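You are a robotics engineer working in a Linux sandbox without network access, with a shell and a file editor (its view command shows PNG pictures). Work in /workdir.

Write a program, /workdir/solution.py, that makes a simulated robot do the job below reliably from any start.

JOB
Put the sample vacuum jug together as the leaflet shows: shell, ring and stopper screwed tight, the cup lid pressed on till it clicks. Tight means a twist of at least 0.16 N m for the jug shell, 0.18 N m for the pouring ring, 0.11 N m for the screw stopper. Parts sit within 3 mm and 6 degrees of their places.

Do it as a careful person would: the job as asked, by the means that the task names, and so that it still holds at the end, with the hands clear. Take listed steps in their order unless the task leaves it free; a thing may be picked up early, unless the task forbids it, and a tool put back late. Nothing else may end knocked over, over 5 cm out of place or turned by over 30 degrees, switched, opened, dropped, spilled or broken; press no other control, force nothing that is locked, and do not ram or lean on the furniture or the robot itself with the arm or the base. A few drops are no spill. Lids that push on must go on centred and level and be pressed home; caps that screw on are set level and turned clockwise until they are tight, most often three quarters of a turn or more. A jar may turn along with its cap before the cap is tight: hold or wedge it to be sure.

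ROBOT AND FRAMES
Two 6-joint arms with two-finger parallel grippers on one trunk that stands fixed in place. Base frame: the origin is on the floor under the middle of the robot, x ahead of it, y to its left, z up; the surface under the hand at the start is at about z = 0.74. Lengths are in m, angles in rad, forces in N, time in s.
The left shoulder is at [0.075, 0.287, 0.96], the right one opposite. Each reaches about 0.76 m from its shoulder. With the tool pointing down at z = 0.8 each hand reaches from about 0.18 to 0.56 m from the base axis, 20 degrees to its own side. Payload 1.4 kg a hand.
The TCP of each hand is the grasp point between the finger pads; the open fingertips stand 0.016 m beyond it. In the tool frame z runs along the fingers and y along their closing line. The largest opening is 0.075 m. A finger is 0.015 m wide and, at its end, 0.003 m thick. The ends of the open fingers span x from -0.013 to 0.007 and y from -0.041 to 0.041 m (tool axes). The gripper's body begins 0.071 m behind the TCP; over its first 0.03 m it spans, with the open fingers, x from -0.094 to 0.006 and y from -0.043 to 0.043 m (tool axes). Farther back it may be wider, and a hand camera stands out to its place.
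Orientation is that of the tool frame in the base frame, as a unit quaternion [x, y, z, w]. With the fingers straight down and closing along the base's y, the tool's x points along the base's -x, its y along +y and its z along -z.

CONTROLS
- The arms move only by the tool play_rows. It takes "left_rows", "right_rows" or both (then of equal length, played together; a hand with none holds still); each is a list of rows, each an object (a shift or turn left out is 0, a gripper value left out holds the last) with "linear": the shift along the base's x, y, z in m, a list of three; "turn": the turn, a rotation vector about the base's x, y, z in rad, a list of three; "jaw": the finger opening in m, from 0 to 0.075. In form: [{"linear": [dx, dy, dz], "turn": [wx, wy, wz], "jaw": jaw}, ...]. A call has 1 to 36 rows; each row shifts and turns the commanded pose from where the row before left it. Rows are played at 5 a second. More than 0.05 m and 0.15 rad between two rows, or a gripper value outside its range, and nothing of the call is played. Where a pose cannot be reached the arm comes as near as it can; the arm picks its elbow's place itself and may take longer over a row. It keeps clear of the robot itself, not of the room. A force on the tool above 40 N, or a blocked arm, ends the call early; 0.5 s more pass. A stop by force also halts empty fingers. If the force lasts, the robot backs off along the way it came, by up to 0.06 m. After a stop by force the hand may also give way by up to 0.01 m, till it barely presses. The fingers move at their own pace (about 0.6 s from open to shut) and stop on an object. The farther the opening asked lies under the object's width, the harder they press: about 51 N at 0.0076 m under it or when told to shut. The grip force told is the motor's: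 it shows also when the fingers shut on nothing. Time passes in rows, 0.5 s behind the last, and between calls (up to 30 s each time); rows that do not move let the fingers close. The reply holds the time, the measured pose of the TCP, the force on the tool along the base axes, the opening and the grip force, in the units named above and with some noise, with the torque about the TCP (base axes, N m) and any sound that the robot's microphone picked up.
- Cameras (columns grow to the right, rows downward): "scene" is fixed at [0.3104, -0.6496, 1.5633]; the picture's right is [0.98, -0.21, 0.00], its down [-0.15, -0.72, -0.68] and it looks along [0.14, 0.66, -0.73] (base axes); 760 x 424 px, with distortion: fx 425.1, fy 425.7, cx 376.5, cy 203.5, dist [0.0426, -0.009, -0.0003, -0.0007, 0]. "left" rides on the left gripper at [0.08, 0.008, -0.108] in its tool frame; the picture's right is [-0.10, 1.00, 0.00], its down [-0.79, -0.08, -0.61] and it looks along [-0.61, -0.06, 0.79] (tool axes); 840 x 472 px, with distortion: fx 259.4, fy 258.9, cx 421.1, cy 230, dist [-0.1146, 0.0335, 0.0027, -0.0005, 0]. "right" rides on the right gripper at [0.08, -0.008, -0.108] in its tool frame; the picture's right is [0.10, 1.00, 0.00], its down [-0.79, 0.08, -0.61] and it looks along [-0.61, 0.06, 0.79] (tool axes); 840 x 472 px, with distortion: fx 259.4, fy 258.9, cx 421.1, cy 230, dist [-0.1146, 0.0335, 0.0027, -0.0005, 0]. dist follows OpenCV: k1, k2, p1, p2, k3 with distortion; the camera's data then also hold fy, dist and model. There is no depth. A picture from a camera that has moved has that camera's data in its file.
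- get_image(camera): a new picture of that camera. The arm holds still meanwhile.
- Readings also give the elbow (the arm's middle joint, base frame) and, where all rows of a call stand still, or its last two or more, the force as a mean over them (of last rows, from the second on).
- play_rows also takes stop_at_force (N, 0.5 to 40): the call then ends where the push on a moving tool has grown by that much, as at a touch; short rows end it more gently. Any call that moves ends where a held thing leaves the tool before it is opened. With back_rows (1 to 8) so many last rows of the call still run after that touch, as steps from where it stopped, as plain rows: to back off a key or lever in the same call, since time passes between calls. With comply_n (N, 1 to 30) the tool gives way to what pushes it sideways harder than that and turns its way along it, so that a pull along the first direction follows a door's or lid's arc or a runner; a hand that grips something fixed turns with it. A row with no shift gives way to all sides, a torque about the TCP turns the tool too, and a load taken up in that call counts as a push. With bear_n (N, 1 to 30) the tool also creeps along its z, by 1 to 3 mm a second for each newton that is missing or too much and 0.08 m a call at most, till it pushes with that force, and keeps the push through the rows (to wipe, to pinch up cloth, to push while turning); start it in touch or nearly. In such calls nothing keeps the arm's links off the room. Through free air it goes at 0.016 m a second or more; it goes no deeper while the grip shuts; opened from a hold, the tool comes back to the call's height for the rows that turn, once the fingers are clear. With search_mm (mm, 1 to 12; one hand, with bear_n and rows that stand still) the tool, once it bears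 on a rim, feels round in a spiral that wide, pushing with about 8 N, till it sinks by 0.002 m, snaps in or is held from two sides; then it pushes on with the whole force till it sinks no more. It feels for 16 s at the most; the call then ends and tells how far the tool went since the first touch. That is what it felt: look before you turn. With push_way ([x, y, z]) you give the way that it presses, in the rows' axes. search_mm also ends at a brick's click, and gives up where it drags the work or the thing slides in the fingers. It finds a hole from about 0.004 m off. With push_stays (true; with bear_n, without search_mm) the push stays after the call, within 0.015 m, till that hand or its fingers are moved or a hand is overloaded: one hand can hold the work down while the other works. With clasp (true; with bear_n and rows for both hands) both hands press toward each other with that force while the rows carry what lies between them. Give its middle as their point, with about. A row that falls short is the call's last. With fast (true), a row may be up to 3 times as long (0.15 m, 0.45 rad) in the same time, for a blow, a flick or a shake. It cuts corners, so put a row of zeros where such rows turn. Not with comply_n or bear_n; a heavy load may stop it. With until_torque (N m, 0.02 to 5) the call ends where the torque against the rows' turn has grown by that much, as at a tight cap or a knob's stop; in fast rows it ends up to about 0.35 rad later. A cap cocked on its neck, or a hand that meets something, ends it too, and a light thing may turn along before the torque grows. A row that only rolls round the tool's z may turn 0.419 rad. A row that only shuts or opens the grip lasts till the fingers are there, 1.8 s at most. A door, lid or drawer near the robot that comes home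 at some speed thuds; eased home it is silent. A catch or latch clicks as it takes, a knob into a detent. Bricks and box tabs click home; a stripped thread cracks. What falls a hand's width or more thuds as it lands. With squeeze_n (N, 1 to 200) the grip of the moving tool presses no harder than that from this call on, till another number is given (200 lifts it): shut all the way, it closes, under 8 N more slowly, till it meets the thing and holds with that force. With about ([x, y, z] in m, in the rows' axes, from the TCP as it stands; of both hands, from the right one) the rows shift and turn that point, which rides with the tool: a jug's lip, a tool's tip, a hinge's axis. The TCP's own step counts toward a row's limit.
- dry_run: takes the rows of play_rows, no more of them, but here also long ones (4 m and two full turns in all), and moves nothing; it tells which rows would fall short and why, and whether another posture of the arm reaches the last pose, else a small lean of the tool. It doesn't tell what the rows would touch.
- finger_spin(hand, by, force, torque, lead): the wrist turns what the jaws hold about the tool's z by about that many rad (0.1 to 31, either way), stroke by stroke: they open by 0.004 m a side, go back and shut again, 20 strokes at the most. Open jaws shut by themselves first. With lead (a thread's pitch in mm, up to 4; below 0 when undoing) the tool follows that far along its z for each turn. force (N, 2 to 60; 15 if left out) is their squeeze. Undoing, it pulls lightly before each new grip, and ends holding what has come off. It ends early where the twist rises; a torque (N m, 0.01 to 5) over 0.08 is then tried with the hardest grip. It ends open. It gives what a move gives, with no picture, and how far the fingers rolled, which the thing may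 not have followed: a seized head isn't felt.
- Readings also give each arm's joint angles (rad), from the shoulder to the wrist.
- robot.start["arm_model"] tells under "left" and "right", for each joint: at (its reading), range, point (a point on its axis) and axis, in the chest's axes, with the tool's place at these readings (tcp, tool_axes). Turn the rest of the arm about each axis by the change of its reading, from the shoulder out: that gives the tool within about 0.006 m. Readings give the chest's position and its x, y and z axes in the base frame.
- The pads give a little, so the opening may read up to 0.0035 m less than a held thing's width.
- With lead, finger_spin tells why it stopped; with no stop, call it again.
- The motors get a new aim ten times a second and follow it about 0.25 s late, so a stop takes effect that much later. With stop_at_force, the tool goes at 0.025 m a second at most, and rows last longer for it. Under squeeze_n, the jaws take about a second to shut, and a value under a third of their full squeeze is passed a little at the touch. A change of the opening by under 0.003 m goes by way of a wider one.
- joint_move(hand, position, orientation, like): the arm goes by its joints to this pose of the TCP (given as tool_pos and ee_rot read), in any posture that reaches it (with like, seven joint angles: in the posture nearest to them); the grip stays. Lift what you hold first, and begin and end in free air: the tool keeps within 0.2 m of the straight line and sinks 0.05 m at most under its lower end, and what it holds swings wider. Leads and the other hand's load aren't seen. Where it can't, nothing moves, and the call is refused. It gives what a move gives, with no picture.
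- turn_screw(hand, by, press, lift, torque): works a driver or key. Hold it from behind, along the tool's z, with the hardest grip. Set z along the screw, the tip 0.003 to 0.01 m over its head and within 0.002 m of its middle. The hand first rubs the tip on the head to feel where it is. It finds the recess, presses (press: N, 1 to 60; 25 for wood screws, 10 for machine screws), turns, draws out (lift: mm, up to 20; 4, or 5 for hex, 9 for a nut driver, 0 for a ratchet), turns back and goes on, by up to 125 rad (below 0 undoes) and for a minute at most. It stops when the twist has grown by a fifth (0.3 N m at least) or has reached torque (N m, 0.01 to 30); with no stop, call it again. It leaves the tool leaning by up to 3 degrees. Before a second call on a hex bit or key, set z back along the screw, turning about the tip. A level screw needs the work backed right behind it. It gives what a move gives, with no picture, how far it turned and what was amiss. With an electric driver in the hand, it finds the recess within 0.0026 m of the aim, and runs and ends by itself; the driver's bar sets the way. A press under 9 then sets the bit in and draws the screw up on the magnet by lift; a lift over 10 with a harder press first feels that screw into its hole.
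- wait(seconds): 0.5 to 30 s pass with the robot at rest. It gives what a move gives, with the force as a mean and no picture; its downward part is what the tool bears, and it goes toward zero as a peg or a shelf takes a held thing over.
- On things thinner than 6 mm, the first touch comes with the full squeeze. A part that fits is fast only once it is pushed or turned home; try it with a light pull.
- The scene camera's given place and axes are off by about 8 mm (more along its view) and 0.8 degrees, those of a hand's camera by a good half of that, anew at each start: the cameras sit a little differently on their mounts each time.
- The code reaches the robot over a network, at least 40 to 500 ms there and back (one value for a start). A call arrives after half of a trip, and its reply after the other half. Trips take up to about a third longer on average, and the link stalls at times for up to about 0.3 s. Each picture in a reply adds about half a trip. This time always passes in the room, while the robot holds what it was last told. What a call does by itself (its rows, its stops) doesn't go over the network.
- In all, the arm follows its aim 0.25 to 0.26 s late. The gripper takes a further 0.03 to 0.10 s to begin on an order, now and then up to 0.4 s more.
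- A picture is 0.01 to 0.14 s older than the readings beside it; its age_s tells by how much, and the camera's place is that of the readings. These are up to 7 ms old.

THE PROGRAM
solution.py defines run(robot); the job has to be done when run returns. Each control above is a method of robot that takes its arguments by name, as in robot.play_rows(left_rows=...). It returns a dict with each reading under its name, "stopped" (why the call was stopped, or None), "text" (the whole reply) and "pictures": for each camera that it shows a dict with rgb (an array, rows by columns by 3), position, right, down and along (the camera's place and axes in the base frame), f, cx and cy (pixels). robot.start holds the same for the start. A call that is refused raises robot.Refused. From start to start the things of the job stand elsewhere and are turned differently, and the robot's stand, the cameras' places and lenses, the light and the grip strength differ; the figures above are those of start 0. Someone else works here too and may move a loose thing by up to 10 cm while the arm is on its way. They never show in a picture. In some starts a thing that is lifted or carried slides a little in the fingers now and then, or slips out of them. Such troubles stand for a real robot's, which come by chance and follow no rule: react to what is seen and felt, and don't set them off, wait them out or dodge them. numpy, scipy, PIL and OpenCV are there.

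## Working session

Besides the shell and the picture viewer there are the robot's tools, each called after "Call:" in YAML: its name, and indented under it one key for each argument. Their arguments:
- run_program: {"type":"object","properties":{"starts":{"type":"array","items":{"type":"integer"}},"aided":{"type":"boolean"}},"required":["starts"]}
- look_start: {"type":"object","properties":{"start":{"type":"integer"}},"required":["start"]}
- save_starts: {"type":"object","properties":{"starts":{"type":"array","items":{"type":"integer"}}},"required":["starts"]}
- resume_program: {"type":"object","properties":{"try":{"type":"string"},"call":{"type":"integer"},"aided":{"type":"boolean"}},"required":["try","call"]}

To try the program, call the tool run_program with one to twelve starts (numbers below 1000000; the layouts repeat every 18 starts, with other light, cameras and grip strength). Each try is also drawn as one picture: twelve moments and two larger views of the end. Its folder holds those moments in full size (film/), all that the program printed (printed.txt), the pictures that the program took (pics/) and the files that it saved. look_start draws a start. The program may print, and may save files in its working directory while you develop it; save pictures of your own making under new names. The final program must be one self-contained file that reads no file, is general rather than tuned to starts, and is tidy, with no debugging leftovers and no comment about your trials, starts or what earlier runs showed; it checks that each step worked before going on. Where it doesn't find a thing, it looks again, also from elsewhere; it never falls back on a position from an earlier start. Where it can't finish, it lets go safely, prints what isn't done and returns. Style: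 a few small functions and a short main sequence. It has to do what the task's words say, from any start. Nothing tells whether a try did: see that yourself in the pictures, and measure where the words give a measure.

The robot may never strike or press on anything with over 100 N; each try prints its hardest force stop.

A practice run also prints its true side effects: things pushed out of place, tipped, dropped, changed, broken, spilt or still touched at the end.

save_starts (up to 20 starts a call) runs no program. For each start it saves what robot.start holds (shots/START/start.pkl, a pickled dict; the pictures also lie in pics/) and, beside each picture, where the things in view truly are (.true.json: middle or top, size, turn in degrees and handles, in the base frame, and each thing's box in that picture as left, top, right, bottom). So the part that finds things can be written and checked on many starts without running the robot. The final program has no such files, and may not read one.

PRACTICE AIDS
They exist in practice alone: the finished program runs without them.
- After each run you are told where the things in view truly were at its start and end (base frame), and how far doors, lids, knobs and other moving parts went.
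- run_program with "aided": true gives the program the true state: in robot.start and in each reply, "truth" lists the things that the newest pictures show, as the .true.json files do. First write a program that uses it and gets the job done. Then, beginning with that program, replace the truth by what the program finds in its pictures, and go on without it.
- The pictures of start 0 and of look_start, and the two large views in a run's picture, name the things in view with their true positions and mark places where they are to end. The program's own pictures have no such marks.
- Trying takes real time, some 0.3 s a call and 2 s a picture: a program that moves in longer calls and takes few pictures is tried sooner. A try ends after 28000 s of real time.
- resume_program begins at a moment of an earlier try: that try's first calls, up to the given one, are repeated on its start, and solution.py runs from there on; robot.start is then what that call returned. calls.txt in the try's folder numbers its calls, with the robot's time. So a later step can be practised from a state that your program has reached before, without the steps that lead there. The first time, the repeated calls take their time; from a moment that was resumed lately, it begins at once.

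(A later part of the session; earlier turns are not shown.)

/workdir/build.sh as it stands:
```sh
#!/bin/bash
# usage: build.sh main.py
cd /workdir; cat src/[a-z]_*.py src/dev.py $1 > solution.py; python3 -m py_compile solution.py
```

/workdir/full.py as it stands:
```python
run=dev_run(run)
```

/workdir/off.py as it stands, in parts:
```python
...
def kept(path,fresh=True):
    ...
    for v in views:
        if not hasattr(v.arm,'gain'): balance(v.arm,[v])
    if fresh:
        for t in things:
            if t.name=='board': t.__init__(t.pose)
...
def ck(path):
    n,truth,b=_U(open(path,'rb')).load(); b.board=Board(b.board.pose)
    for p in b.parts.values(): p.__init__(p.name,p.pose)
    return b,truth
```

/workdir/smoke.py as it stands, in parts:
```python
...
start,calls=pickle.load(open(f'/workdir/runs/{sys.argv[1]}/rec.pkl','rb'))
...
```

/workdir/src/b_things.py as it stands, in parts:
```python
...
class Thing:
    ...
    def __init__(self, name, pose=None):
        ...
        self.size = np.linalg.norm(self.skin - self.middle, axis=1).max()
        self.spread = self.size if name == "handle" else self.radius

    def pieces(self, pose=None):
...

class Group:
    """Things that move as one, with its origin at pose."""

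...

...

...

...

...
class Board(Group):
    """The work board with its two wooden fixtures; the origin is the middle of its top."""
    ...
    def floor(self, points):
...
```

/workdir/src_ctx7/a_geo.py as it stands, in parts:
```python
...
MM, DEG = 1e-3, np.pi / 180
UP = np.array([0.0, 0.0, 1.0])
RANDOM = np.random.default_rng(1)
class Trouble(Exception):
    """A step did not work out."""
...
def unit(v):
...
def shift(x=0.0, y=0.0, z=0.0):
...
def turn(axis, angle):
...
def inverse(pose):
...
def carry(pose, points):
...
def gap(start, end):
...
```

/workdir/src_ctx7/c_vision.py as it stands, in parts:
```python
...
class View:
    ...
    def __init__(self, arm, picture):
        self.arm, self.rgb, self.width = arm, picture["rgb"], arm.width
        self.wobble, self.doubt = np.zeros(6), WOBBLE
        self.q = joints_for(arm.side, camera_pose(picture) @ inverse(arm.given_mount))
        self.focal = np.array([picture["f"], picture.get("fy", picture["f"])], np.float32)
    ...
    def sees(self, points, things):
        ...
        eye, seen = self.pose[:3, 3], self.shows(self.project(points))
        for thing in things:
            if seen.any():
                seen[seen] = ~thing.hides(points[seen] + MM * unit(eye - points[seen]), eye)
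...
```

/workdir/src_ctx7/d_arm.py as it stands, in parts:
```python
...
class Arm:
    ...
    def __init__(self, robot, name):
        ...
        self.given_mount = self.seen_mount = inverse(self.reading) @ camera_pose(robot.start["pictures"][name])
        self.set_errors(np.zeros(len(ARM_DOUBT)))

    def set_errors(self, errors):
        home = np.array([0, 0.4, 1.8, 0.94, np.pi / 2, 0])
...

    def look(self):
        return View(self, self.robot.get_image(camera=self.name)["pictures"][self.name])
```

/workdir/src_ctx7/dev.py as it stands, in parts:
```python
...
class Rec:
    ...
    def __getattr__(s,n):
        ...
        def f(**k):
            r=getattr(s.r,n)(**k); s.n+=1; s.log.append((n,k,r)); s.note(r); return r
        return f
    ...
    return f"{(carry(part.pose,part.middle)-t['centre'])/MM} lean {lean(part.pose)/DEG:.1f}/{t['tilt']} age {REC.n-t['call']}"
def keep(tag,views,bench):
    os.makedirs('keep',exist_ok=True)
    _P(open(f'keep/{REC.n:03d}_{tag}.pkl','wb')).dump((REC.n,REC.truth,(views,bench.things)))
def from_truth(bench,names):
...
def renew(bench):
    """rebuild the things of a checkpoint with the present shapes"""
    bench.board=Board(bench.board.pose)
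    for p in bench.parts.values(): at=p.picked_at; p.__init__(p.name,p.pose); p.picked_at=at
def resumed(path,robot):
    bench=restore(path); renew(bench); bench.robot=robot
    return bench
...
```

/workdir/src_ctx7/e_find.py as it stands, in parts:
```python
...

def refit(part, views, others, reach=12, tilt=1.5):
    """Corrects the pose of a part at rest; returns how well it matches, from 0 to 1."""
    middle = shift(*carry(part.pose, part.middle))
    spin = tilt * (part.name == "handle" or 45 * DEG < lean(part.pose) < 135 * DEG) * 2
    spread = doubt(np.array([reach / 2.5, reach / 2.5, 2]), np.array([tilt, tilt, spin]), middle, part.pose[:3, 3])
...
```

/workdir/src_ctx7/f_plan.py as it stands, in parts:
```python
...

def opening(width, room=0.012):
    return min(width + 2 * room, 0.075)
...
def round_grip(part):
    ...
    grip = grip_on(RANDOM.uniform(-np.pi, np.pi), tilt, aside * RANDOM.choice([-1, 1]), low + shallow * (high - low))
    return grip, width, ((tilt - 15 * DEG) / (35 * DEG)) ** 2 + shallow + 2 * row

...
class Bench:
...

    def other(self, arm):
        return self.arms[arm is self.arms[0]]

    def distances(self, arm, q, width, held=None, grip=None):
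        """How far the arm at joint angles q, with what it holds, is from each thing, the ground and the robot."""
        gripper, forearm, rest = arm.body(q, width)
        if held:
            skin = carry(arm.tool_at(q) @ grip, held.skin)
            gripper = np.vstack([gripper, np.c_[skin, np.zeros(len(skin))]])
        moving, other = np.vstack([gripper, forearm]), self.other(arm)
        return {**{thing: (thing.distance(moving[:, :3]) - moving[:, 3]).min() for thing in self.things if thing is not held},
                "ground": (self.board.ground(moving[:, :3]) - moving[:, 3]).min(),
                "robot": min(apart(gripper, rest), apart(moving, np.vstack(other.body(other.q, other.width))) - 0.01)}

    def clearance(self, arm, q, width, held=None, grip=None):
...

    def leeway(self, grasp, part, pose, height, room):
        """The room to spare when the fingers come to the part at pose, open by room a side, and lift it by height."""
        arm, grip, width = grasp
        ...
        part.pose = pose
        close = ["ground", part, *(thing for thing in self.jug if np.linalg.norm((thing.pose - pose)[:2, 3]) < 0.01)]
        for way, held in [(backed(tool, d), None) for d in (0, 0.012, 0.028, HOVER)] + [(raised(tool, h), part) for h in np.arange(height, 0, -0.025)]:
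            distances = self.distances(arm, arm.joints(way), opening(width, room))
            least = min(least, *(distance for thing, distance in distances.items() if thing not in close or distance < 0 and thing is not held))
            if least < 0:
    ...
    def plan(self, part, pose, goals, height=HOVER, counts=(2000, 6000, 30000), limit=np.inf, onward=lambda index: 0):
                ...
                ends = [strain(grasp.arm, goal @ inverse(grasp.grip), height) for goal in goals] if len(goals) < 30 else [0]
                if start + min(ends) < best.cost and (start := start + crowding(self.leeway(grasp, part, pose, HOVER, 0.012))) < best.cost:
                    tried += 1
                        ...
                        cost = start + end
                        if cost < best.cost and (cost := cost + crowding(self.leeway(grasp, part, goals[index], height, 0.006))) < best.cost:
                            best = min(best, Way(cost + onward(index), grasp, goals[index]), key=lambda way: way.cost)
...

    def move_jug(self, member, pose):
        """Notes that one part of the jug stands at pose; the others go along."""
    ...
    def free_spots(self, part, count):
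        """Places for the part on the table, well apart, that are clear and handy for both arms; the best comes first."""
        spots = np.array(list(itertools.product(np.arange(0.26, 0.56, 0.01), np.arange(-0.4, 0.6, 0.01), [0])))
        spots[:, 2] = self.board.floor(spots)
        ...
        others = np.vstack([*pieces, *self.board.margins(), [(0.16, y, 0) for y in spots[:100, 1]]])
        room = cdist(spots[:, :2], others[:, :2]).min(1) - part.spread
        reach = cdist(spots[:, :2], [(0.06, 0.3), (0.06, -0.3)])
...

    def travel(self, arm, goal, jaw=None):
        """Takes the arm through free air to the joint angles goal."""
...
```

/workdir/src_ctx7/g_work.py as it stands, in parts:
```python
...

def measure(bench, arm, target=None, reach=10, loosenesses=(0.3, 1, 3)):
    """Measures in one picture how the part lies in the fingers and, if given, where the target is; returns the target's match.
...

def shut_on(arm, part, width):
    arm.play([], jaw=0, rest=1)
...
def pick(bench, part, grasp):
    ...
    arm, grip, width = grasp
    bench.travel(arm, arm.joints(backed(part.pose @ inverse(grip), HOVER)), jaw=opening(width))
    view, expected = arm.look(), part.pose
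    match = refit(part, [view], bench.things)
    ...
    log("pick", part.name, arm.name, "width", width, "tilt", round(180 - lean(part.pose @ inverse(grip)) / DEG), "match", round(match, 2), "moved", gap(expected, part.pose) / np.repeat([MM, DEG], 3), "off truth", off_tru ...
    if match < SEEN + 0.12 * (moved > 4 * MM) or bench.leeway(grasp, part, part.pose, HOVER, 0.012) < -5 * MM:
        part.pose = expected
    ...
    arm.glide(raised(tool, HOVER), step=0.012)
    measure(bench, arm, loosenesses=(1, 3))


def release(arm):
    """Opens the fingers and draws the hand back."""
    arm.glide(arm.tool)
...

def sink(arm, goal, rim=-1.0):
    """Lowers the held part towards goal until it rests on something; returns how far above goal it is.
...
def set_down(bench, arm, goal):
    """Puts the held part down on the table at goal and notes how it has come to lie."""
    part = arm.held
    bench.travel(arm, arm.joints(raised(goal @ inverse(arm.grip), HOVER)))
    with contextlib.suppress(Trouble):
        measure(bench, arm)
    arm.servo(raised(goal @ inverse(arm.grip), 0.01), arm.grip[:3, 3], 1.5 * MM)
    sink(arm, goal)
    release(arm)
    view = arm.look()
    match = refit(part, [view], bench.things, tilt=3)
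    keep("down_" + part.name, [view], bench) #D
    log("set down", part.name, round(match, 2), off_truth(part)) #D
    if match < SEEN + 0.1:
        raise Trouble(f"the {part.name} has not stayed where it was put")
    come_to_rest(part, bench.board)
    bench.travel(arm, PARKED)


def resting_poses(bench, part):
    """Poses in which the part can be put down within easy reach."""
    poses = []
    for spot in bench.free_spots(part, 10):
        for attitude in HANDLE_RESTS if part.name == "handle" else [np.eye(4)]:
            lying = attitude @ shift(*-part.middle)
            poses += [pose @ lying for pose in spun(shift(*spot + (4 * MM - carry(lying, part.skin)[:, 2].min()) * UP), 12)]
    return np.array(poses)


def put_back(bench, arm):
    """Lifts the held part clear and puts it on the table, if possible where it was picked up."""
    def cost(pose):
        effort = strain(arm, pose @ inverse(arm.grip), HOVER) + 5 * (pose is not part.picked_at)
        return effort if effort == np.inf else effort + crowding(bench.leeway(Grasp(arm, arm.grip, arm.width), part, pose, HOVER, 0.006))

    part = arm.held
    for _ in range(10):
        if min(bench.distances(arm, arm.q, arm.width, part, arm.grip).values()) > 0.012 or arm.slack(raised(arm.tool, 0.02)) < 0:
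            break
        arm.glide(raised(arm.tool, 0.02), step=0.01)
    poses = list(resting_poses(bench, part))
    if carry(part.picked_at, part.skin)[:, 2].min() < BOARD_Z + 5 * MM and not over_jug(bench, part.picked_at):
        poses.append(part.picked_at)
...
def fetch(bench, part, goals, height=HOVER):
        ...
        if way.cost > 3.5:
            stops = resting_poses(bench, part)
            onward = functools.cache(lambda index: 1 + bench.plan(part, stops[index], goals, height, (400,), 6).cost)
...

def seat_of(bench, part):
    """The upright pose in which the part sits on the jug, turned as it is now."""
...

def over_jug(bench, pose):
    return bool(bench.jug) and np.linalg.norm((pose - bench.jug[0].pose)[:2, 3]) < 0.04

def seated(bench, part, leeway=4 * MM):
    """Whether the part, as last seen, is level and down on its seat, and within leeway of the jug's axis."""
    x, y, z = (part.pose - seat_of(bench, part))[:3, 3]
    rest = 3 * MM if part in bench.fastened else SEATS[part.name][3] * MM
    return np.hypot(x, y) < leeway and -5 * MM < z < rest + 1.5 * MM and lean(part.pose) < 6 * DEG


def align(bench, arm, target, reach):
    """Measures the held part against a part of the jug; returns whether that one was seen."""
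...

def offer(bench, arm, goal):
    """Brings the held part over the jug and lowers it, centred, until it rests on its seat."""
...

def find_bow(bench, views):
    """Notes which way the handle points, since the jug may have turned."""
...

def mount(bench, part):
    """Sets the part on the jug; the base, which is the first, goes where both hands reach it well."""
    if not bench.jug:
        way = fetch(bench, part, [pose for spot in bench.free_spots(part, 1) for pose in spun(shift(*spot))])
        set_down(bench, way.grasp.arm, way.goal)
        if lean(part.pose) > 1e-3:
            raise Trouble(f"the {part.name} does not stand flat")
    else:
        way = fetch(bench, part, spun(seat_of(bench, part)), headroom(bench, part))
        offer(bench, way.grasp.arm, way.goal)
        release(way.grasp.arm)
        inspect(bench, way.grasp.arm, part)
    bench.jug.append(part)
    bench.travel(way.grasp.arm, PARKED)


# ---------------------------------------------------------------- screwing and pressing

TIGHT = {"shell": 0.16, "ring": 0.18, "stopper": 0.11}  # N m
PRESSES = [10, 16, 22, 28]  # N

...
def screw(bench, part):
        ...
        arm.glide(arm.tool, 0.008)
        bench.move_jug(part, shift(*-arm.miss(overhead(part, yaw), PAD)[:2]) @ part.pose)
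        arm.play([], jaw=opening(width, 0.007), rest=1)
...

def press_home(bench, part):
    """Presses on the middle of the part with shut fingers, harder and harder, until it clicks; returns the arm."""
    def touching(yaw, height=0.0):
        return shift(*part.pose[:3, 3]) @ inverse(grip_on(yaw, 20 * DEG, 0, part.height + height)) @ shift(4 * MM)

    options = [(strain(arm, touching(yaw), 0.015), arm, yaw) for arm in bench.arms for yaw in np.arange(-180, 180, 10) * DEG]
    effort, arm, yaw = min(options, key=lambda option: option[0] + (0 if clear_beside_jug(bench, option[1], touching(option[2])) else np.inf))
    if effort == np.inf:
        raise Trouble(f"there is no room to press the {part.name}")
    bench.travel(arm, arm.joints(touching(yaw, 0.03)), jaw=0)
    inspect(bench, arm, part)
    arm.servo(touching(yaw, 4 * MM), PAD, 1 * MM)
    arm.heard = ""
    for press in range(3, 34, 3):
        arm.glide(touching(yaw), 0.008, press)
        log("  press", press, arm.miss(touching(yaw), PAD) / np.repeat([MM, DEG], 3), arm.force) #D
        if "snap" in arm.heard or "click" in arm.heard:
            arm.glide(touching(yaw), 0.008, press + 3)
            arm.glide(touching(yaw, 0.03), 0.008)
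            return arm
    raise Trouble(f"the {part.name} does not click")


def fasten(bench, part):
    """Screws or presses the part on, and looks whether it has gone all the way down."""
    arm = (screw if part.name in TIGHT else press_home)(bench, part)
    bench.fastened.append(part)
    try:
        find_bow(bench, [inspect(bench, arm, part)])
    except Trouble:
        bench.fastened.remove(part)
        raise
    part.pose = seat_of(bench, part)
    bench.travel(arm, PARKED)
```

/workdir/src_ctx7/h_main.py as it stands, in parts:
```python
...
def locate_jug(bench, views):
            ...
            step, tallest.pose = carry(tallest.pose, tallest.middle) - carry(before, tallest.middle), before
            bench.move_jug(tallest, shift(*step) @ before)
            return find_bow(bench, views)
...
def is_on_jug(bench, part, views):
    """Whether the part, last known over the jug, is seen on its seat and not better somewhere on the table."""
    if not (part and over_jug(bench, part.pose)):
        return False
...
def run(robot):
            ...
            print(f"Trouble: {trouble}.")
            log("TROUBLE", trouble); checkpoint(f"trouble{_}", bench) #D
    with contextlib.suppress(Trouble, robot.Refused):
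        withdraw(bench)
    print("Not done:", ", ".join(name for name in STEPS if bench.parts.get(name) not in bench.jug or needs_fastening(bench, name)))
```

```bash
cd /workdir && python3 - <<'E'
def edit(p,pairs):
    s=open(p).read()
    for a,b in pairs:
        if isinstance(a,tuple):
            i=s.index(a[0]); j=s.index(a[1],i) if a[1] else len(s); s=s[:i]+b+s[j:]
        else:
            assert s.count(a)==1,(p,a,s.count(a)); s=s.replace(a,b)
    open(p,'w').write(s)
open('ed.py','w').write('''def edit(p,pairs):
    s=open(p).read()
    for a,b in pairs:
        if isinstance(a,tuple):
            i=s.index(a[0]); j=s.index(a[1],i) if a[1] else len(s); s=s[:i]+b+s[j:]
        else:
            assert s.count(a)==1,(p,a,s.count(a)); s=s.replace(a,b)
    open(p,'w').write(s)
''')
edit('src/b_things.py',[
('        self.spread = self.size if name == "handle" else self.radius\n',''),
('class Group:','''class Balls:
    """Balls, as rows of x, y, z and radius, that stand in a camera's way."""

    def __init__(self, rows):
        self.middles, self.radii = rows[:, :3], rows[:, 3]

    def hides(self, points, eye):
        along = np.clip(unit(points - eye) @ (self.middles - eye).T, 0, None)
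        inside = self.radii ** 2 - ((self.middles - eye) ** 2).sum(1) + along ** 2
        return ((inside > 0) & (along - np.sqrt(np.abs(inside)) < np.linalg.norm(points - eye, axis=1)[:, None])).any(1)


class Group:'''),
])
edit('src/c_vision.py',[
('        self.wobble, self.doubt = np.zeros(6), WOBBLE\n','        self.wobble, self.doubt, self.blockers = np.zeros(6), WOBBLE, []\n'),
('        for thing in things:\n            if seen.any():','        for thing in [*self.blockers, *things]:\n            if seen.any():'),
])
edit('src/d_arm.py',[
('        self.set_errors(np.zeros(len(ARM_DOUBT)))\n','        self.set_errors(np.zeros(len(ARM_DOUBT)))\n        self.finder = View(self, robot.start["pictures"][name])\n'),
('    def look(self):','''    def preview(self, q):
        """A view, only good for telling what would be in the picture at joint angles q."""
        self.finder.q = q
        return self.finder

    def look(self):'''),
])
edit('src/f_plan.py',[
('def opening(width, room=0.012):','def opening(width, room):'),
('''    def other(self, arm):
        return self.arms[arm is self.arms[0]]
''','''    def other(self, arm):
        return self.arms[arm is self.arms[0]]

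    def over_jug(self, pose):
        return bool(self.jug) and np.linalg.norm((pose - self.jug[0].pose)[:2, 3]) < 0.04

    def room(self, pose):
        """How far the fingers open on each side of a part at pose."""
        return 0.006 if self.over_jug(pose) else 0.012

    def move_jug(self, step):
        for part in self.jug:
            part.pose = shift(*step) @ part.pose
'''),
('''    def leeway(self, grasp, part, pose, height, room):
        """The room to spare when the fingers come to the part at pose, open by room a side, and lift it by height."""''',
'''    def leeway(self, grasp, part, pose, height=HOVER):
        """The room to spare when the open fingers come to the part at pose and lift it by height."""'''),
('''        close = ["ground", part, *(thing for thing in self.jug if np.linalg.norm((thing.pose - pose)[:2, 3]) < 0.01)]''','''        close = ["ground", part, *(self.jug if self.over_jug(pose) else ())]'''),
('opening(width, room))\n','opening(width, self.room(pose)))\n'),
('self.leeway(grasp, part, pose, HOVER, 0.012)','self.leeway(grasp, part, pose)'),
('self.leeway(grasp, part, goals[index], height, 0.006)','self.leeway(grasp, part, goals[index], height)'),
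(('    def move_jug(self, member, pose):','        spots = np.array'),'''    def free_spots(self, part, spread, count):
        """Places on the table, well apart, where the part has spread all round and both arms reach it; the best comes first."""
'''),
('.min(1) - part.spread','.min(1) - spread'),
('    def travel(self, arm, goal, jaw=None):','''    def viewpoints(self, arm, point, subjects):
        """Joint angles at which the arm's camera sees the subjects around point from two different sides."""
        skin = np.vstack([carry(thing.pose, thing.skin) for thing in subjects])
        skin = RANDOM.choice(skin[np.linalg.norm(skin - point, axis=1) < 0.12], 80)
        other, options, chosen = self.other(arm), [], []
        obstacles = [Balls(np.vstack(other.body(other.q, other.width))), *(thing for thing in self.things if thing not in subjects)]
        for spread in np.linspace(0.5, 1.5, 4000):
            bearing, (down, farther, twist) = RANDOM.uniform(-0.4, 2.4) * -arm.side, RANDOM.normal(size=3) * spread
            sight = tool_pose(point, bearing, (65 - 8 * down) * DEG) @ shift(z=-0.2 - 0.06 * abs(farther))
            camera = sight @ turn(2, twist + np.pi / 2) @ turn(0, RANDOM.uniform(-0.55, -0.15)) @ turn(1, RANDOM.uniform(-0.7, 0.7))
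            options.append((strain(arm, camera @ inverse(arm.mount)) / 2 + (down ** 2 + farther ** 2) / 2, bearing, camera @ inverse(arm.mount)))
        while len(chosen) < 2:
            best = 12, None, None
            for cost, bearing, tool in sorted(options, key=lambda option: option[0]):
                if cost < best[0]:
                    q = arm.joints(tool)
                    cost += 8 * (1 - arm.preview(q).shows(arm.preview(q).project(skin)).mean())
                    if cost < best[0] and self.clearance(arm, q, 0.075) > 0.025:
                        cost += 8 * np.any([thing.hides(skin, arm.preview(q).pose[:3, 3]) for thing in obstacles], 0).mean()
                        best = min(best, (cost, bearing, q), key=lambda option: option[0])
            log("  viewpoint", arm.name, round(best[0], 2), best[1] and round(best[1] / DEG), best[2]) #D
            if best[2] is None:
                break
            chosen.append(best[2])
            options = [(cost + 5 * np.cos(bearing - best[1]) ** 2, bearing, tool) for cost, bearing, tool in options]
        return chosen

    def travel(self, arm, goal, jaw=None):'''),
])
edit('src/g_work.py',[
(('def measure(bench','def shut_on'),'''def slip(arm, looseness):
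    """The doubt in the pose of the part that the arm holds."""
    return doubt(np.array([1.5, 1, 1.5]) * looseness, np.array([1.5, 2, 1.5]) * looseness, arm.tool @ shift(*PAD), arm.held.pose[:3, 3])


def measure(bench, arm, loosenesses=(0.3, 1, 3)):
    """Measures in a picture, which it returns, how the part lies in the fingers.

    The farther the part would have slid, the better the picture has to bear that out.
    """
    part, view, best = arm.held, arm.look(), (-1, None)
    view.doubt, start = WOBBLE / 10, part.pose
    for looseness in loosenesses:
        part.pose = start
        match = adjust([view], {part: slip(arm, looseness)}, (max(6, 8 * looseness), 4, 2.5), bench.things, tries=200 + int(150 * looseness))[part]
        log("  loose", looseness, round(match, 2)) #D
        if match > best[0] + 0.07 + 0.05 * (match < 0.4):
            best = match, part.pose
    match, part.pose = best
    log(" measure", part.name, round(match, 2), gap(start, part.pose) / np.repeat([MM, DEG], 3), "off truth", off_truth(part)) #D
    keep("measure_" + part.name, [view], bench) #D
    arm.grip = inverse(arm.tool) @ part.pose
    if match < 0.15:
        raise Trouble(f"the {part.name} is not seen in the fingers")
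    return view


'''),
('jaw=opening(width))\n    view, expected','jaw=opening(width, bench.room(part.pose)))\n    view, expected'),
('bench.leeway(grasp, part, part.pose, HOVER, 0.012)','bench.leeway(grasp, part, part.pose)'),
('measure(bench, arm, loosenesses=(1, 3))','measure(bench, arm, (1, 3))'),
(('def release(arm):','def sink'),'''def release(bench, arm):
    """Opens the fingers, at first only a little so that nothing rolls off, and draws the hand back."""
    width = arm.width
    arm.glide(arm.tool, press=1.5)
    arm.held = None
    arm.play([], jaw=opening(width, 0.003), rest=4)
    arm.play([], jaw=opening(width, bench.room(arm.tool)), rest=1)
    arm.glide(backed(arm.tool, HOVER))


'''),
('    release(arm)\n    view = arm.look()','    release(bench, arm)\n    view = arm.look()'),
(('def resting_poses','def put_back'),'''def resting_poses(bench, part, pose):
    """Poses in which the part can be put down within easy reach; if it lies on its side at pose, it may stay so."""
    attitudes = HANDLE_RESTS if part.name == "handle" else [np.eye(4)] + [aligned(pose, unit(pose[:3, 2] * (1, 1, 0)))] * lies(part, pose)
    poses = []
    for attitude in attitudes:
        centred = shift(*-carry(attitude, part.middle)) @ attitude
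        skin = carry(centred, part.skin)
        for spot in bench.free_spots(part, np.hypot(skin[:, 0], skin[:, 1]).max(), 10):
            poses += [place @ centred for place in spun(shift(*spot + (4 * MM - skin[:, 2].min()) * UP), 12)]
    return np.array(poses)


'''),
('+ 5 * (pose is not part.picked_at)\n','+ 5 * (pose is not part.picked_at) + 10 * lies(part, pose)\n'),
('part, pose, HOVER, 0.006))','part, pose))'),
('list(resting_poses(bench, part))','list(resting_poses(bench, part, part.picked_at))'),
('not over_jug(bench, part.picked_at)','not bench.over_jug(part.picked_at)'),
('stops = resting_poses(bench, part)','stops = resting_poses(bench, part, part.pose)'),
(('def over_jug','def seated'),''),
(('def align(bench','def offer'),'''def side_views(bench, arm, part):
    """Pictures, taken from two sides by the arm, of where the part meets the jug."""
    other, views = bench.other(arm), []
    for q in bench.viewpoints(arm, part.pose[:3, 3], [*bench.jug, part]):
        bench.travel(arm, q, jaw=0.075)
        views.append(arm.look())
        views[-1].doubt, views[-1].blockers = 5 * WOBBLE, [Balls(np.vstack(other.body(other.q, other.width)))]
        adjust(views[-1:], {part: doubt(0, 0), bench.jug[0]: doubt(0, 0)}, (12, 4), bench.things, tries=300)
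    bench.travel(arm, PARKED)
    return views


def fit_jug(bench, members, point, views, reach, doubts):
    """Corrects the jug's place by how some of its members show around point in the views; returns whether they are seen.

    The things in doubts are fitted along.
    """
    step = (bench.board.floor(bench.jug[0].pose[:3, 3]) - bench.jug[0].pose[2, 3]) * UP
    group = Group(shift(*point), members)
    group.pose = shift(*point + step)
    others = [thing for thing in bench.things if thing not in members]
    match = adjust(views, {group: doubt((reach / 3, reach / 3, 1.8), (0.3, 0.3, 0)), **doubts}, (reach, 4, 2.5), others, tries=300)
    step = group.pose[:3, 3] - point
    log(" jug", [part.name for part in members][-1], len(views), np.round(list(match.values()), 2), step / MM) #D
    if match[group] > SEEN:
        bench.move_jug(step)
    return match[group] > SEEN


def align(bench, arm, members, reach, watched):
    """Measures the held part against members of the jug; if watched, or if they don't show, the other hand looks too."""
    part = arm.held
    views = side_views(bench, bench.other(arm), part) if watched else []
    views.append(measure(bench, arm))
    keep("align_" + part.name, views, bench) #D
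    seen = fit_jug(bench, members, seat_of(bench, part)[:3, 3], views, reach, {part: slip(arm, 0.5)})
    log(" aligned", part.name, "est", gap(seat_of(bench, part), part.pose)[:3] / MM, "true", true_gap(part), "off truth", off_truth(part)) #D
    arm.grip = inverse(arm.tool) @ part.pose
    return seen or not watched and align(bench, arm, members, reach, True)


'''),
(('    part = arm.held\n    target, (lead','def find_bow'),'''    part = arm.held
    target, (lead, rest) = bench.parts[SEATS[part.name][0]], np.array(SEATS[part.name][2:]) * MM
    tall = part.height > 0.1
    bench.travel(arm, arm.joints(raised(goal @ inverse(arm.grip), headroom(bench, part) + 0.015)))
    if not align(bench, arm, bench.jug, 14, tall):
        raise Trouble("the jug is not where it was")
    if headroom(bench, part) > lead + 0.02:
        hover(headroom(bench, part) - 0.008, 1 * MM)
    for attempt, offset in enumerate(PROBES):
        if attempt:
            arm.glide(raised(seat_of(bench, part), lead + 0.03) @ inverse(arm.grip))
        hover(lead + 0.012, 1.2 * MM)
        if attempt in (0, 1, 5, 10):
            align(bench, arm, [target], 5, tall or attempt > 0)
        left = sink(arm, shift(*offset) @ seat_of(bench, part), lead)
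        log(" rests", part.name, attempt, left / MM) #D
        if left < rest:
            return
    raise Trouble(f"the {part.name} does not go on")


def sits(bench, part, views):
    """Whether the views show the part on its seat; if so, the places of both the part and the jug are brought up to date."""
    def settled():
        return raised(seat_of(bench, part), max(0, (part.pose - seat_of(bench, part))[2, 3]))

    part.pose = settled()
    keep("inspect_" + part.name, views, bench) #D
    if not fit_jug(bench, bench.jug, carry(part.pose, part.middle * UP), views, 10, {}):
        return False
    before = part.pose
    match = adjust(views, {part: doubt((1, 1, 3), (1.5, 1.5, 0))}, (7, 4, 2.5), bench.things, tries=100)[part]
    log("inspect", part.name, views[0].arm.name, round(match, 2), gap(seat_of(bench, part), part.pose)[:3] / MM, off_truth(part)) #D
    good = match > SEEN and seated(bench, part)
    part.pose = settled() if good else before
    return good


def inspect(bench, arm, part):
    """Looks whether the part sits on the jug, in doubt also with the other hand; returns the pictures."""
    if sits(bench, part, views := [arm.look()]) or sits(bench, part, views := side_views(bench, bench.other(arm), part)):
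        return views
    raise Trouble(f"the {part.name} does not sit on the jug")


'''),
(('def mount(bench','# ---------------------------------------------------------------- screwing'),'''def mount(bench, part):
    """Sets the part on the jug; the base, which is the first, goes where both hands reach it well."""
    if not bench.jug:
        way = fetch(bench, part, [pose for spot in bench.free_spots(part, part.radius, 1) for pose in spun(shift(*spot))])
        set_down(bench, way.grasp.arm, way.goal)
        if lean(part.pose) > 1e-3:
            raise Trouble(f"the {part.name} does not stand flat")
        bench.jug.append(part)
        return
    _, (arm, _, _), goal = fetch(bench, part, spun(seat_of(bench, part)), headroom(bench, part))
    bench.robot_heard = "" #D
    offer(bench, arm, goal)
    release(bench, arm)
    bench.jug.append(part)
    with undone_on_trouble(bench.jug):
        inspect(bench, arm, part)
    bench.travel(arm, PARKED)


'''),
('''        bench.move_jug(part, shift(*-arm.miss(overhead(part, yaw), PAD)[:2]) @ part.pose)''','''        bench.move_jug(-arm.miss(overhead(part, yaw), PAD)[:2])'''),
(('def press_home',None),'''def press_home(bench, part):
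    """Presses on the part with both fingertips, which keep it level, harder and harder until it clicks; returns the arm."""
    def touching(yaw, height=0.0):
        return shift(*part.pose[:3, 3]) @ inverse(grip_on(yaw, 0, 0, part.height + height))

    options = [(arm.slack(touching(yaw, 0.02)), arm, yaw) for arm in bench.arms for yaw in np.arange(-180, 180, 10) * DEG
               if clear_beside_jug(bench, arm, touching(yaw))]
    slack, arm, yaw = max(options, key=lambda option: option[0], default=(-1, None, None))
    log("press", slack, yaw) #D
    if slack < 0:
        raise Trouble(f"there is no room to press the {part.name}")
    bench.travel(arm, arm.joints(touching(yaw, 0.02)), jaw=part.radius)
    inspect(bench, arm, part)
    arm.servo(touching(yaw, 4 * MM), PAD, 1 * MM)
    for press in range(3, 31, 3):
        arm.glide(touching(yaw), 0.008, press)
        log("  press", press, arm.miss(touching(yaw), PAD) / np.repeat([MM, DEG], 3), arm.force) #D
        if any(sound in hand.heard for sound in ("snap", "click") for hand in bench.arms):
            arm.glide(touching(yaw), 0.008, press + 3)
            arm.glide(touching(yaw, 0.02), 0.008)
            return arm
    raise Trouble(f"the {part.name} does not click")


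def fasten(bench, part):
    """Screws or presses the part on, and looks whether it has gone all the way down."""
    arm = (screw if part.name in TIGHT else press_home)(bench, part)
    bench.fastened.append(part)
    with undone_on_trouble(bench.fastened):
        find_bow(bench, inspect(bench, arm, part))
    part.pose = seat_of(bench, part)
    bench.travel(arm, PARKED)

'''),
('    bench.robot_heard = "" #D\n','    for hand in bench.arms:\n        hand.heard = ""\n'),
('def seat_of(bench, part):','''@contextlib.contextmanager
def undone_on_trouble(record):
    """Strikes the last entry off the record if what is done within fails."""
    try:
        yield
    except Trouble:
        record.pop()
        raise


def seat_of(bench, part):'''),
('def seated(bench, part, leeway=4 * MM):\n    """Whether the part, as last seen, is level and down on its seat, and within leeway of the jug\'s axis."""','def seated(bench, part):\n    """Whether the part, as last seen, is centred, level and down on its seat."""'),
('np.hypot(x, y) < leeway and','np.hypot(x, y) < 4 * MM and'),
])
edit('src/e_find.py',[
('def refit(part','''def lies(part, pose):
    """Whether a round part at pose is on its side."""
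    return bool(part.name != "handle" and 45 * DEG < lean(pose) < 135 * DEG)


def refit(part'''),
('(part.name == "handle" or 45 * DEG < lean(part.pose) < 135 * DEG) * 2','(part.name == "handle" or lies(part, part.pose)) * 2'),
])
edit('src/h_main.py',[
('bench.move_jug(tallest, shift(*step) @ before)','bench.move_jug(step)'),
('over_jug(bench, part.pose)','bench.over_jug(part.pose)'),
('            release(arm)','            release(bench, arm)'),
('            log("TROUBLE", trouble); checkpoint(f"trouble{_}", bench) #D\n','            log("TROUBLE", trouble); checkpoint(f"trouble{_}", bench) #D\n            if _ >= 4: break #D\n'),
])
edit('src/dev.py',[
("s.log.append((n,k,r))","s.log.append((n,k,r if s.n<=32 else {a:b for a,b in r.items() if a!='pictures'}))"),
("def keep(tag","""def true_gap(part):
    a,b=REC.truth.get(part.name),REC.truth.get('base')
    if a and b: return f"{(np.array(a['centre'])-b['centre'])[:2]/MM} (mid est {(carry(part.pose,part.middle)-carry(BENCH[0].jug[0].pose,np.zeros(3)))[:2]/MM}) ages {REC.n-a['call']},{REC.n-b['call']}"
BENCH=[None]
def keep(tag"""),
("    os.makedirs('keep',exist_ok=True)\n","    os.makedirs('keep',exist_ok=True); BENCH[0]=bench\n"),
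("    bench.board=Board(bench.board.pose)\n","    bench.board=Board(bench.board.pose)\n    for a in bench.arms:\n        if not hasattr(a,'finder'): w=a.width; a.width=0.075; a.finder=View(a,REC.start['pictures'][a.name]); a.width=w\n"),
])
edit('off.py',[("        if not hasattr(v.arm,'gain'): balance(v.arm,[v])\n","        if not hasattr(v.arm,'gain'): balance(v.arm,[v])\n        if not hasattr(v,'blockers'): v.blockers=[]\n"),
("    for p in b.parts.values(): p.__init__(p.name,p.pose)\n","    for p in b.parts.values(): at=p.picked_at; p.__init__(p.name,p.pose); p.picked_at=at\n    for a in b.arms:\n        if not hasattr(a,'finder'): a.finder=next(v for v in kept(os.path.dirname(path)+'/keep/032_survey.pkl')[0] if v.arm.name==a.name); a.finder.arm=a\n")])
E
./build.sh full.py; cat smoke.py; cat > t61.py <<'E'
from off import *
log=print
# viewpoints for each part hovering over the jug; press slack; lying liner relay
b,truth=ck('runs/016_start40/ck_cup_fast.pkl'); full=list(b.jug)
for a in b.arms: a.q=PARKED.copy()
part=b.parts['cup']
for a in b.arms: print(a.name,[max(round(a.slack(shift(*part.pose[:3,3])@inverse(grip_on(y*DEG,0,0,part.height+h))),3) for y in range(-180,180,10)) for h in (0,0.02,0.03)])
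for nm,prev in (('liner','cushion_on'),('shell','seal_on'),('ring','handle_on'),('cup','stopper_fast')):
    b,truth=ck(f'runs/016_start40/ck_{prev}.pkl'); p=b.parts[nm]
    way=b.plan(p,p.pose,spun(seat_of(b,p)),headroom(b,p)); arm=way.grasp.arm
    for h in (headroom(b,p)+0.015,SEATS[nm][2]*MM+0.012):
        p.pose=raised(way.goal,h); arm.q=arm.joints(p.pose@inverse(way.grasp.grip)); arm.width=way.grasp.width; t=time.time()
        w=b.other(arm); qs=b.viewpoints(w,p.pose[:3,3],[*b.jug,p])
        for q in qs:
            e=w.preview(q).pose[:3,3]-p.pose[:3,3]; print(nm,arm.name,round(h,3),'dist',np.linalg.norm(e).round(3),'elev',round(np.arcsin(unit(e)[2])/DEG),'pix',w.preview(q).project(p.pose[:3,3]).round(),round(time.time()-t,1))
E
python3 t61.py
```

```text
# runs solution.py against a crude kinematic stand-in, only to catch crashes. usage: smoke.py RUN CALL
import sys,os,pickle,numpy as np,glob
sys.path.insert(0,'/workdir')
os.makedirs('/tmp/smoke',exist_ok=True); os.chdir('/tmp/smoke')
import solution as S
from scipy.spatial.transform import Rotation
start,calls=pickle.load(open(f'/workdir/runs/{sys.argv[1]}/rec.pkl','rb'))
n=int(sys.argv[2]); last=start
for c in calls[:n]:
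    if 'left_tool_pos' in c[2]: last=c[2]
pics=pickle.load(open('/workdir/shots/0/start.pkl','rb'))['pictures']
class Robot:
    Refused=type('Refused',(Exception,),{})
    def __init__(s):
        s.start=start; s.T={h:S.links(S.SIDE[h],np.delete(last[h+'_joint angles'],2))[-1] for h in S.SIDE}; s.w={h:last[h+'_width'] for h in S.SIDE}
        st=pickle.load(open('/workdir/shots/0/start.pkl','rb'))
        s.M={h:S.inverse(S.links(S.SIDE[h],np.delete(st[h+'_joint angles'],2))[-1])@S.camera_pose(pics[h]) for h in S.SIDE}
    def reply(s):
        r={'stopped':None,'text':'','clock':0}
        for h,T in s.T.items():
            r.update({h+'_tool_pos':T[:3,3].tolist(),h+'_joint angles':np.insert(S.joints_for(S.SIDE[h],T),2,0).tolist(),h+'_width':s.w[h],h+'_contact_force':[0,0,0],h+'_moment':[0,0,0],h+'_grasp_force':50})
        return r
    def play_rows(s,**k):
        for h in S.SIDE:
            rows=k.get(h+'_rows') or []
            assert len(rows)<=36
            for r in rows:
                st=np.r_[r.get('linear',[0,0,0]),r.get('turn',[0,0,0])]
                assert np.linalg.norm(st[:3])<=0.05 and np.linalg.norm(st[3:])<=0.15,st
                s.T[h]=S.nudged(s.T[h],st.astype(float))
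                if 'jaw' in r: s.w[h]=r['jaw'] or 0.04
        import json; json.dumps(k)
        return s.reply()
    def wait(s,seconds): return s.reply()
    def get_image(s,camera):
        p=dict(pics[camera]); p['rgb']=p['rgb']*0+100
        if camera!='scene':
            C=s.T[camera]@s.M[camera]; p.update(position=C[:3,3],right=C[:3,0],down=C[:3,1],along=C[:3,2])
        return {'pictures':{camera:p}}
S.adjust=lambda views,doubts,*a,**k:{t:0.6 for t in doubts}
S.colour_share=lambda *a:1
S.seated=lambda *a:True
def gf(arm,part,width): arm.play([],jaw=width,rest=1); R.closed=R.calls
S.shut_on=gf
R=Robot(); R.calls=0; R.closed=0
_rep=R.reply
def rep():
    r=_rep(); R.calls+=1
    if R.calls%90>70:
        for h in S.SIDE: r[h+'_moment']=[0,0,0.1+0.02*(R.calls%90-70)]
        r['heard']='snap'
    return r
R.reply=rep
def main(robot):
    bench=S.resumed(f'/workdir/runs/{sys.argv[1]}/ck_{sys.argv[4]}.pkl',robot)
    for a in bench.arms: R.T[a.name]=a.command.copy()
    S.withdraw(bench); S.assemble(bench); S.log('done')
S.dev_run(main)(R); out=open('out.txt').read().split('\n'); print(len(out)); print('\n'.join(l[:200] for l in out[-int(sys.argv[3]) if len(sys.argv)>3 else -6:]))
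left [np.float64(0.196), np.float64(0.115), np.float64(0.081)]
right [np.float64(0.114), np.float64(0.036), np.float64(-0.003)]
liner right 0.04 dist 0.23 elev 23 pix [269. 155.] 1.3
liner right 0.04 dist 0.256 elev 27 pix [444. 125.] 1.3
liner right 0.017 dist 0.226 elev 27 pix [286.  94.] 1.0
liner right 0.017 dist 0.219 elev 24 pix [306. 106.] 1.0
shell left 0.192 dist 0.219 elev 25 pix [289. 129.] 0.7
shell left 0.192 dist 0.251 elev 24 pix [616. 174.] 0.7
shell left 0.025 dist 0.228 elev 25 pix [617. 142.] 2.2
shell left 0.025 dist 0.273 elev 32 pix [603. 101.] 2.2
ring right 0.046 dist 0.209 elev 25 pix [535. 156.] 1.9
ring right 0.046 dist 0.283 elev 22 pix [464. 168.] 1.9
ring right 0.028 dist 0.215 elev 28 pix [252. 111.] 1.5
ring right 0.028 dist 0.254 elev 25 pix [574.  83.] 1.5
cup right 0.056 dist 0.215 elev 23 pix [615. 138.] 1.0
cup right 0.056 dist 0.226 elev 25 pix [475. 115.] 1.0
cup right 0.022 dist 0.208 elev 25 pix [236. 139.] 1.3
cup right 0.022 dist 0.215 elev 29 pix [597. 150.] 1.3
```

```bash
cd /workdir && python3 - <<'E'
from ed import edit
edit('src/g_work.py',[
(('def press_home','    inspect(bench, arm, part)\n    arm.servo(touching'),'''def press_home(bench, part):
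    """Presses on the part with both fingertips, to either side of its middle, harder and harder until it clicks; returns the arm."""
    def touching(yaw, height=0.0):
        return shift(*part.pose[:3, 3]) @ inverse(grip_on(yaw, 15 * DEG, 0, part.height + height)) @ shift(-5 * MM)

    options = [(strain(arm, touching(yaw, 0.02)), arm, yaw) for arm in bench.arms for yaw in np.arange(-180, 180, 10) * DEG]
    effort, arm, yaw = min(options, key=lambda option: option[0] if clear_beside_jug(bench, option[1], touching(option[2])) else np.inf)
    if effort == np.inf:
        raise Trouble(f"there is no room to press the {part.name}")
    bench.travel(arm, arm.joints(touching(yaw, 0.02)), jaw=part.radius)
''')])
E
./build.sh full.py; python3 smoke.py 016_start40 103 4 cushion_on 2>&1 | tail -8; grep -n "checkpoint" runs/016_start40/out.txt | head -5;  cat > t62.py <<'E'
from off import *
# relay for the lying liner
for run in sys.argv[1:]:
    b,truth=ck(f'runs/{run}/ck_trouble1.pkl'); p=b.parts['liner']; goals=spun(seat_of(b,p)); h=headroom(b,p)
    for i in range(3):
        t=time.time(); way=b.plan(p,p.pose,goals,h)
        tilt=lambda g:(g.arm.name,round(np.arccos(-g.grip[2,2])/DEG*np.sign(-g.grip[0,2])))
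        print(run,'direct',way.cost,way.grasp and tilt(way.grasp),round(time.time()-t))
        if way.cost<=3.5: break
        stops=resting_poses(b,p,p.pose)
        onward=functools.cache(lambda index:1+b.plan(p,stops[index],goals,h,(400,),6).cost)
        relay=b.plan(p,p.pose,stops,limit=way.cost,onward=onward)
        print('  relay',relay.cost,relay.grasp and (tilt(relay.grasp),carry(relay.goal,p.middle),relay.goal[:3,2]),round(time.time()-t))
        if not relay.grasp: break
        p.pose=raised(relay.goal,-4*MM)
E
(OMP_NUM_THREADS=1 python3 t62.py 016_start42 > v/a.txt 2>&1 &  OMP_NUM_THREADS=1 python3 t62.py 016_start52 > v/b.txt 2>&1; wait); cat v/a.txt v/b.txt
```

```text
EXC
230
    raise Trouble(f"the {part.name} does not come tight")
solution.Trouble: the shell does not come tight


29:[32] checkpoint stock0
46:[57] checkpoint base_on
110:[123] checkpoint cushion_on
124:[138] checkpoint trouble0
144:[186] checkpoint stock1
016_start42 direct inf None 57
  relay 14.097098793117453 (('left', -96), array([0.3  , 0.46 , 0.783]), array([-0.028, -1.   , -0.   ])) 119
016_start42 direct 1.7848727467169636 ('left', 39) 1
016_start52 direct inf None 71
  relay 18.045617875154697 (('left', -93), array([0.3  , 0.34 , 0.784]), array([ 0.013, -1.   , -0.   ])) 109
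016_start52 direct 1.0929610551084685 ('left', 36) 1
```

```bash
cd /workdir && python3 - <<'E'
from ed import edit
edit('src/f_plan.py',[
('    return grip, width, ((tilt - 15 * DEG) / (35 * DEG)) ** 2 + shallow + 2 * row','    return grip, width, 8 * (np.hypot(1, (tilt - 15 * DEG) / (70 * DEG)) - 1) + shallow + 2 * row')])
E
./build.sh full.py; python3 smoke.py 016_start40 123 3 cushion_on 2>&1 | tail -4; python3 smoke.py 016_start40 860 3 stopper_fast 2>&1 | tail -4
```

```text
230
solution.Trouble: the shell does not come tight


73
solution.Trouble: the cup does not click
```

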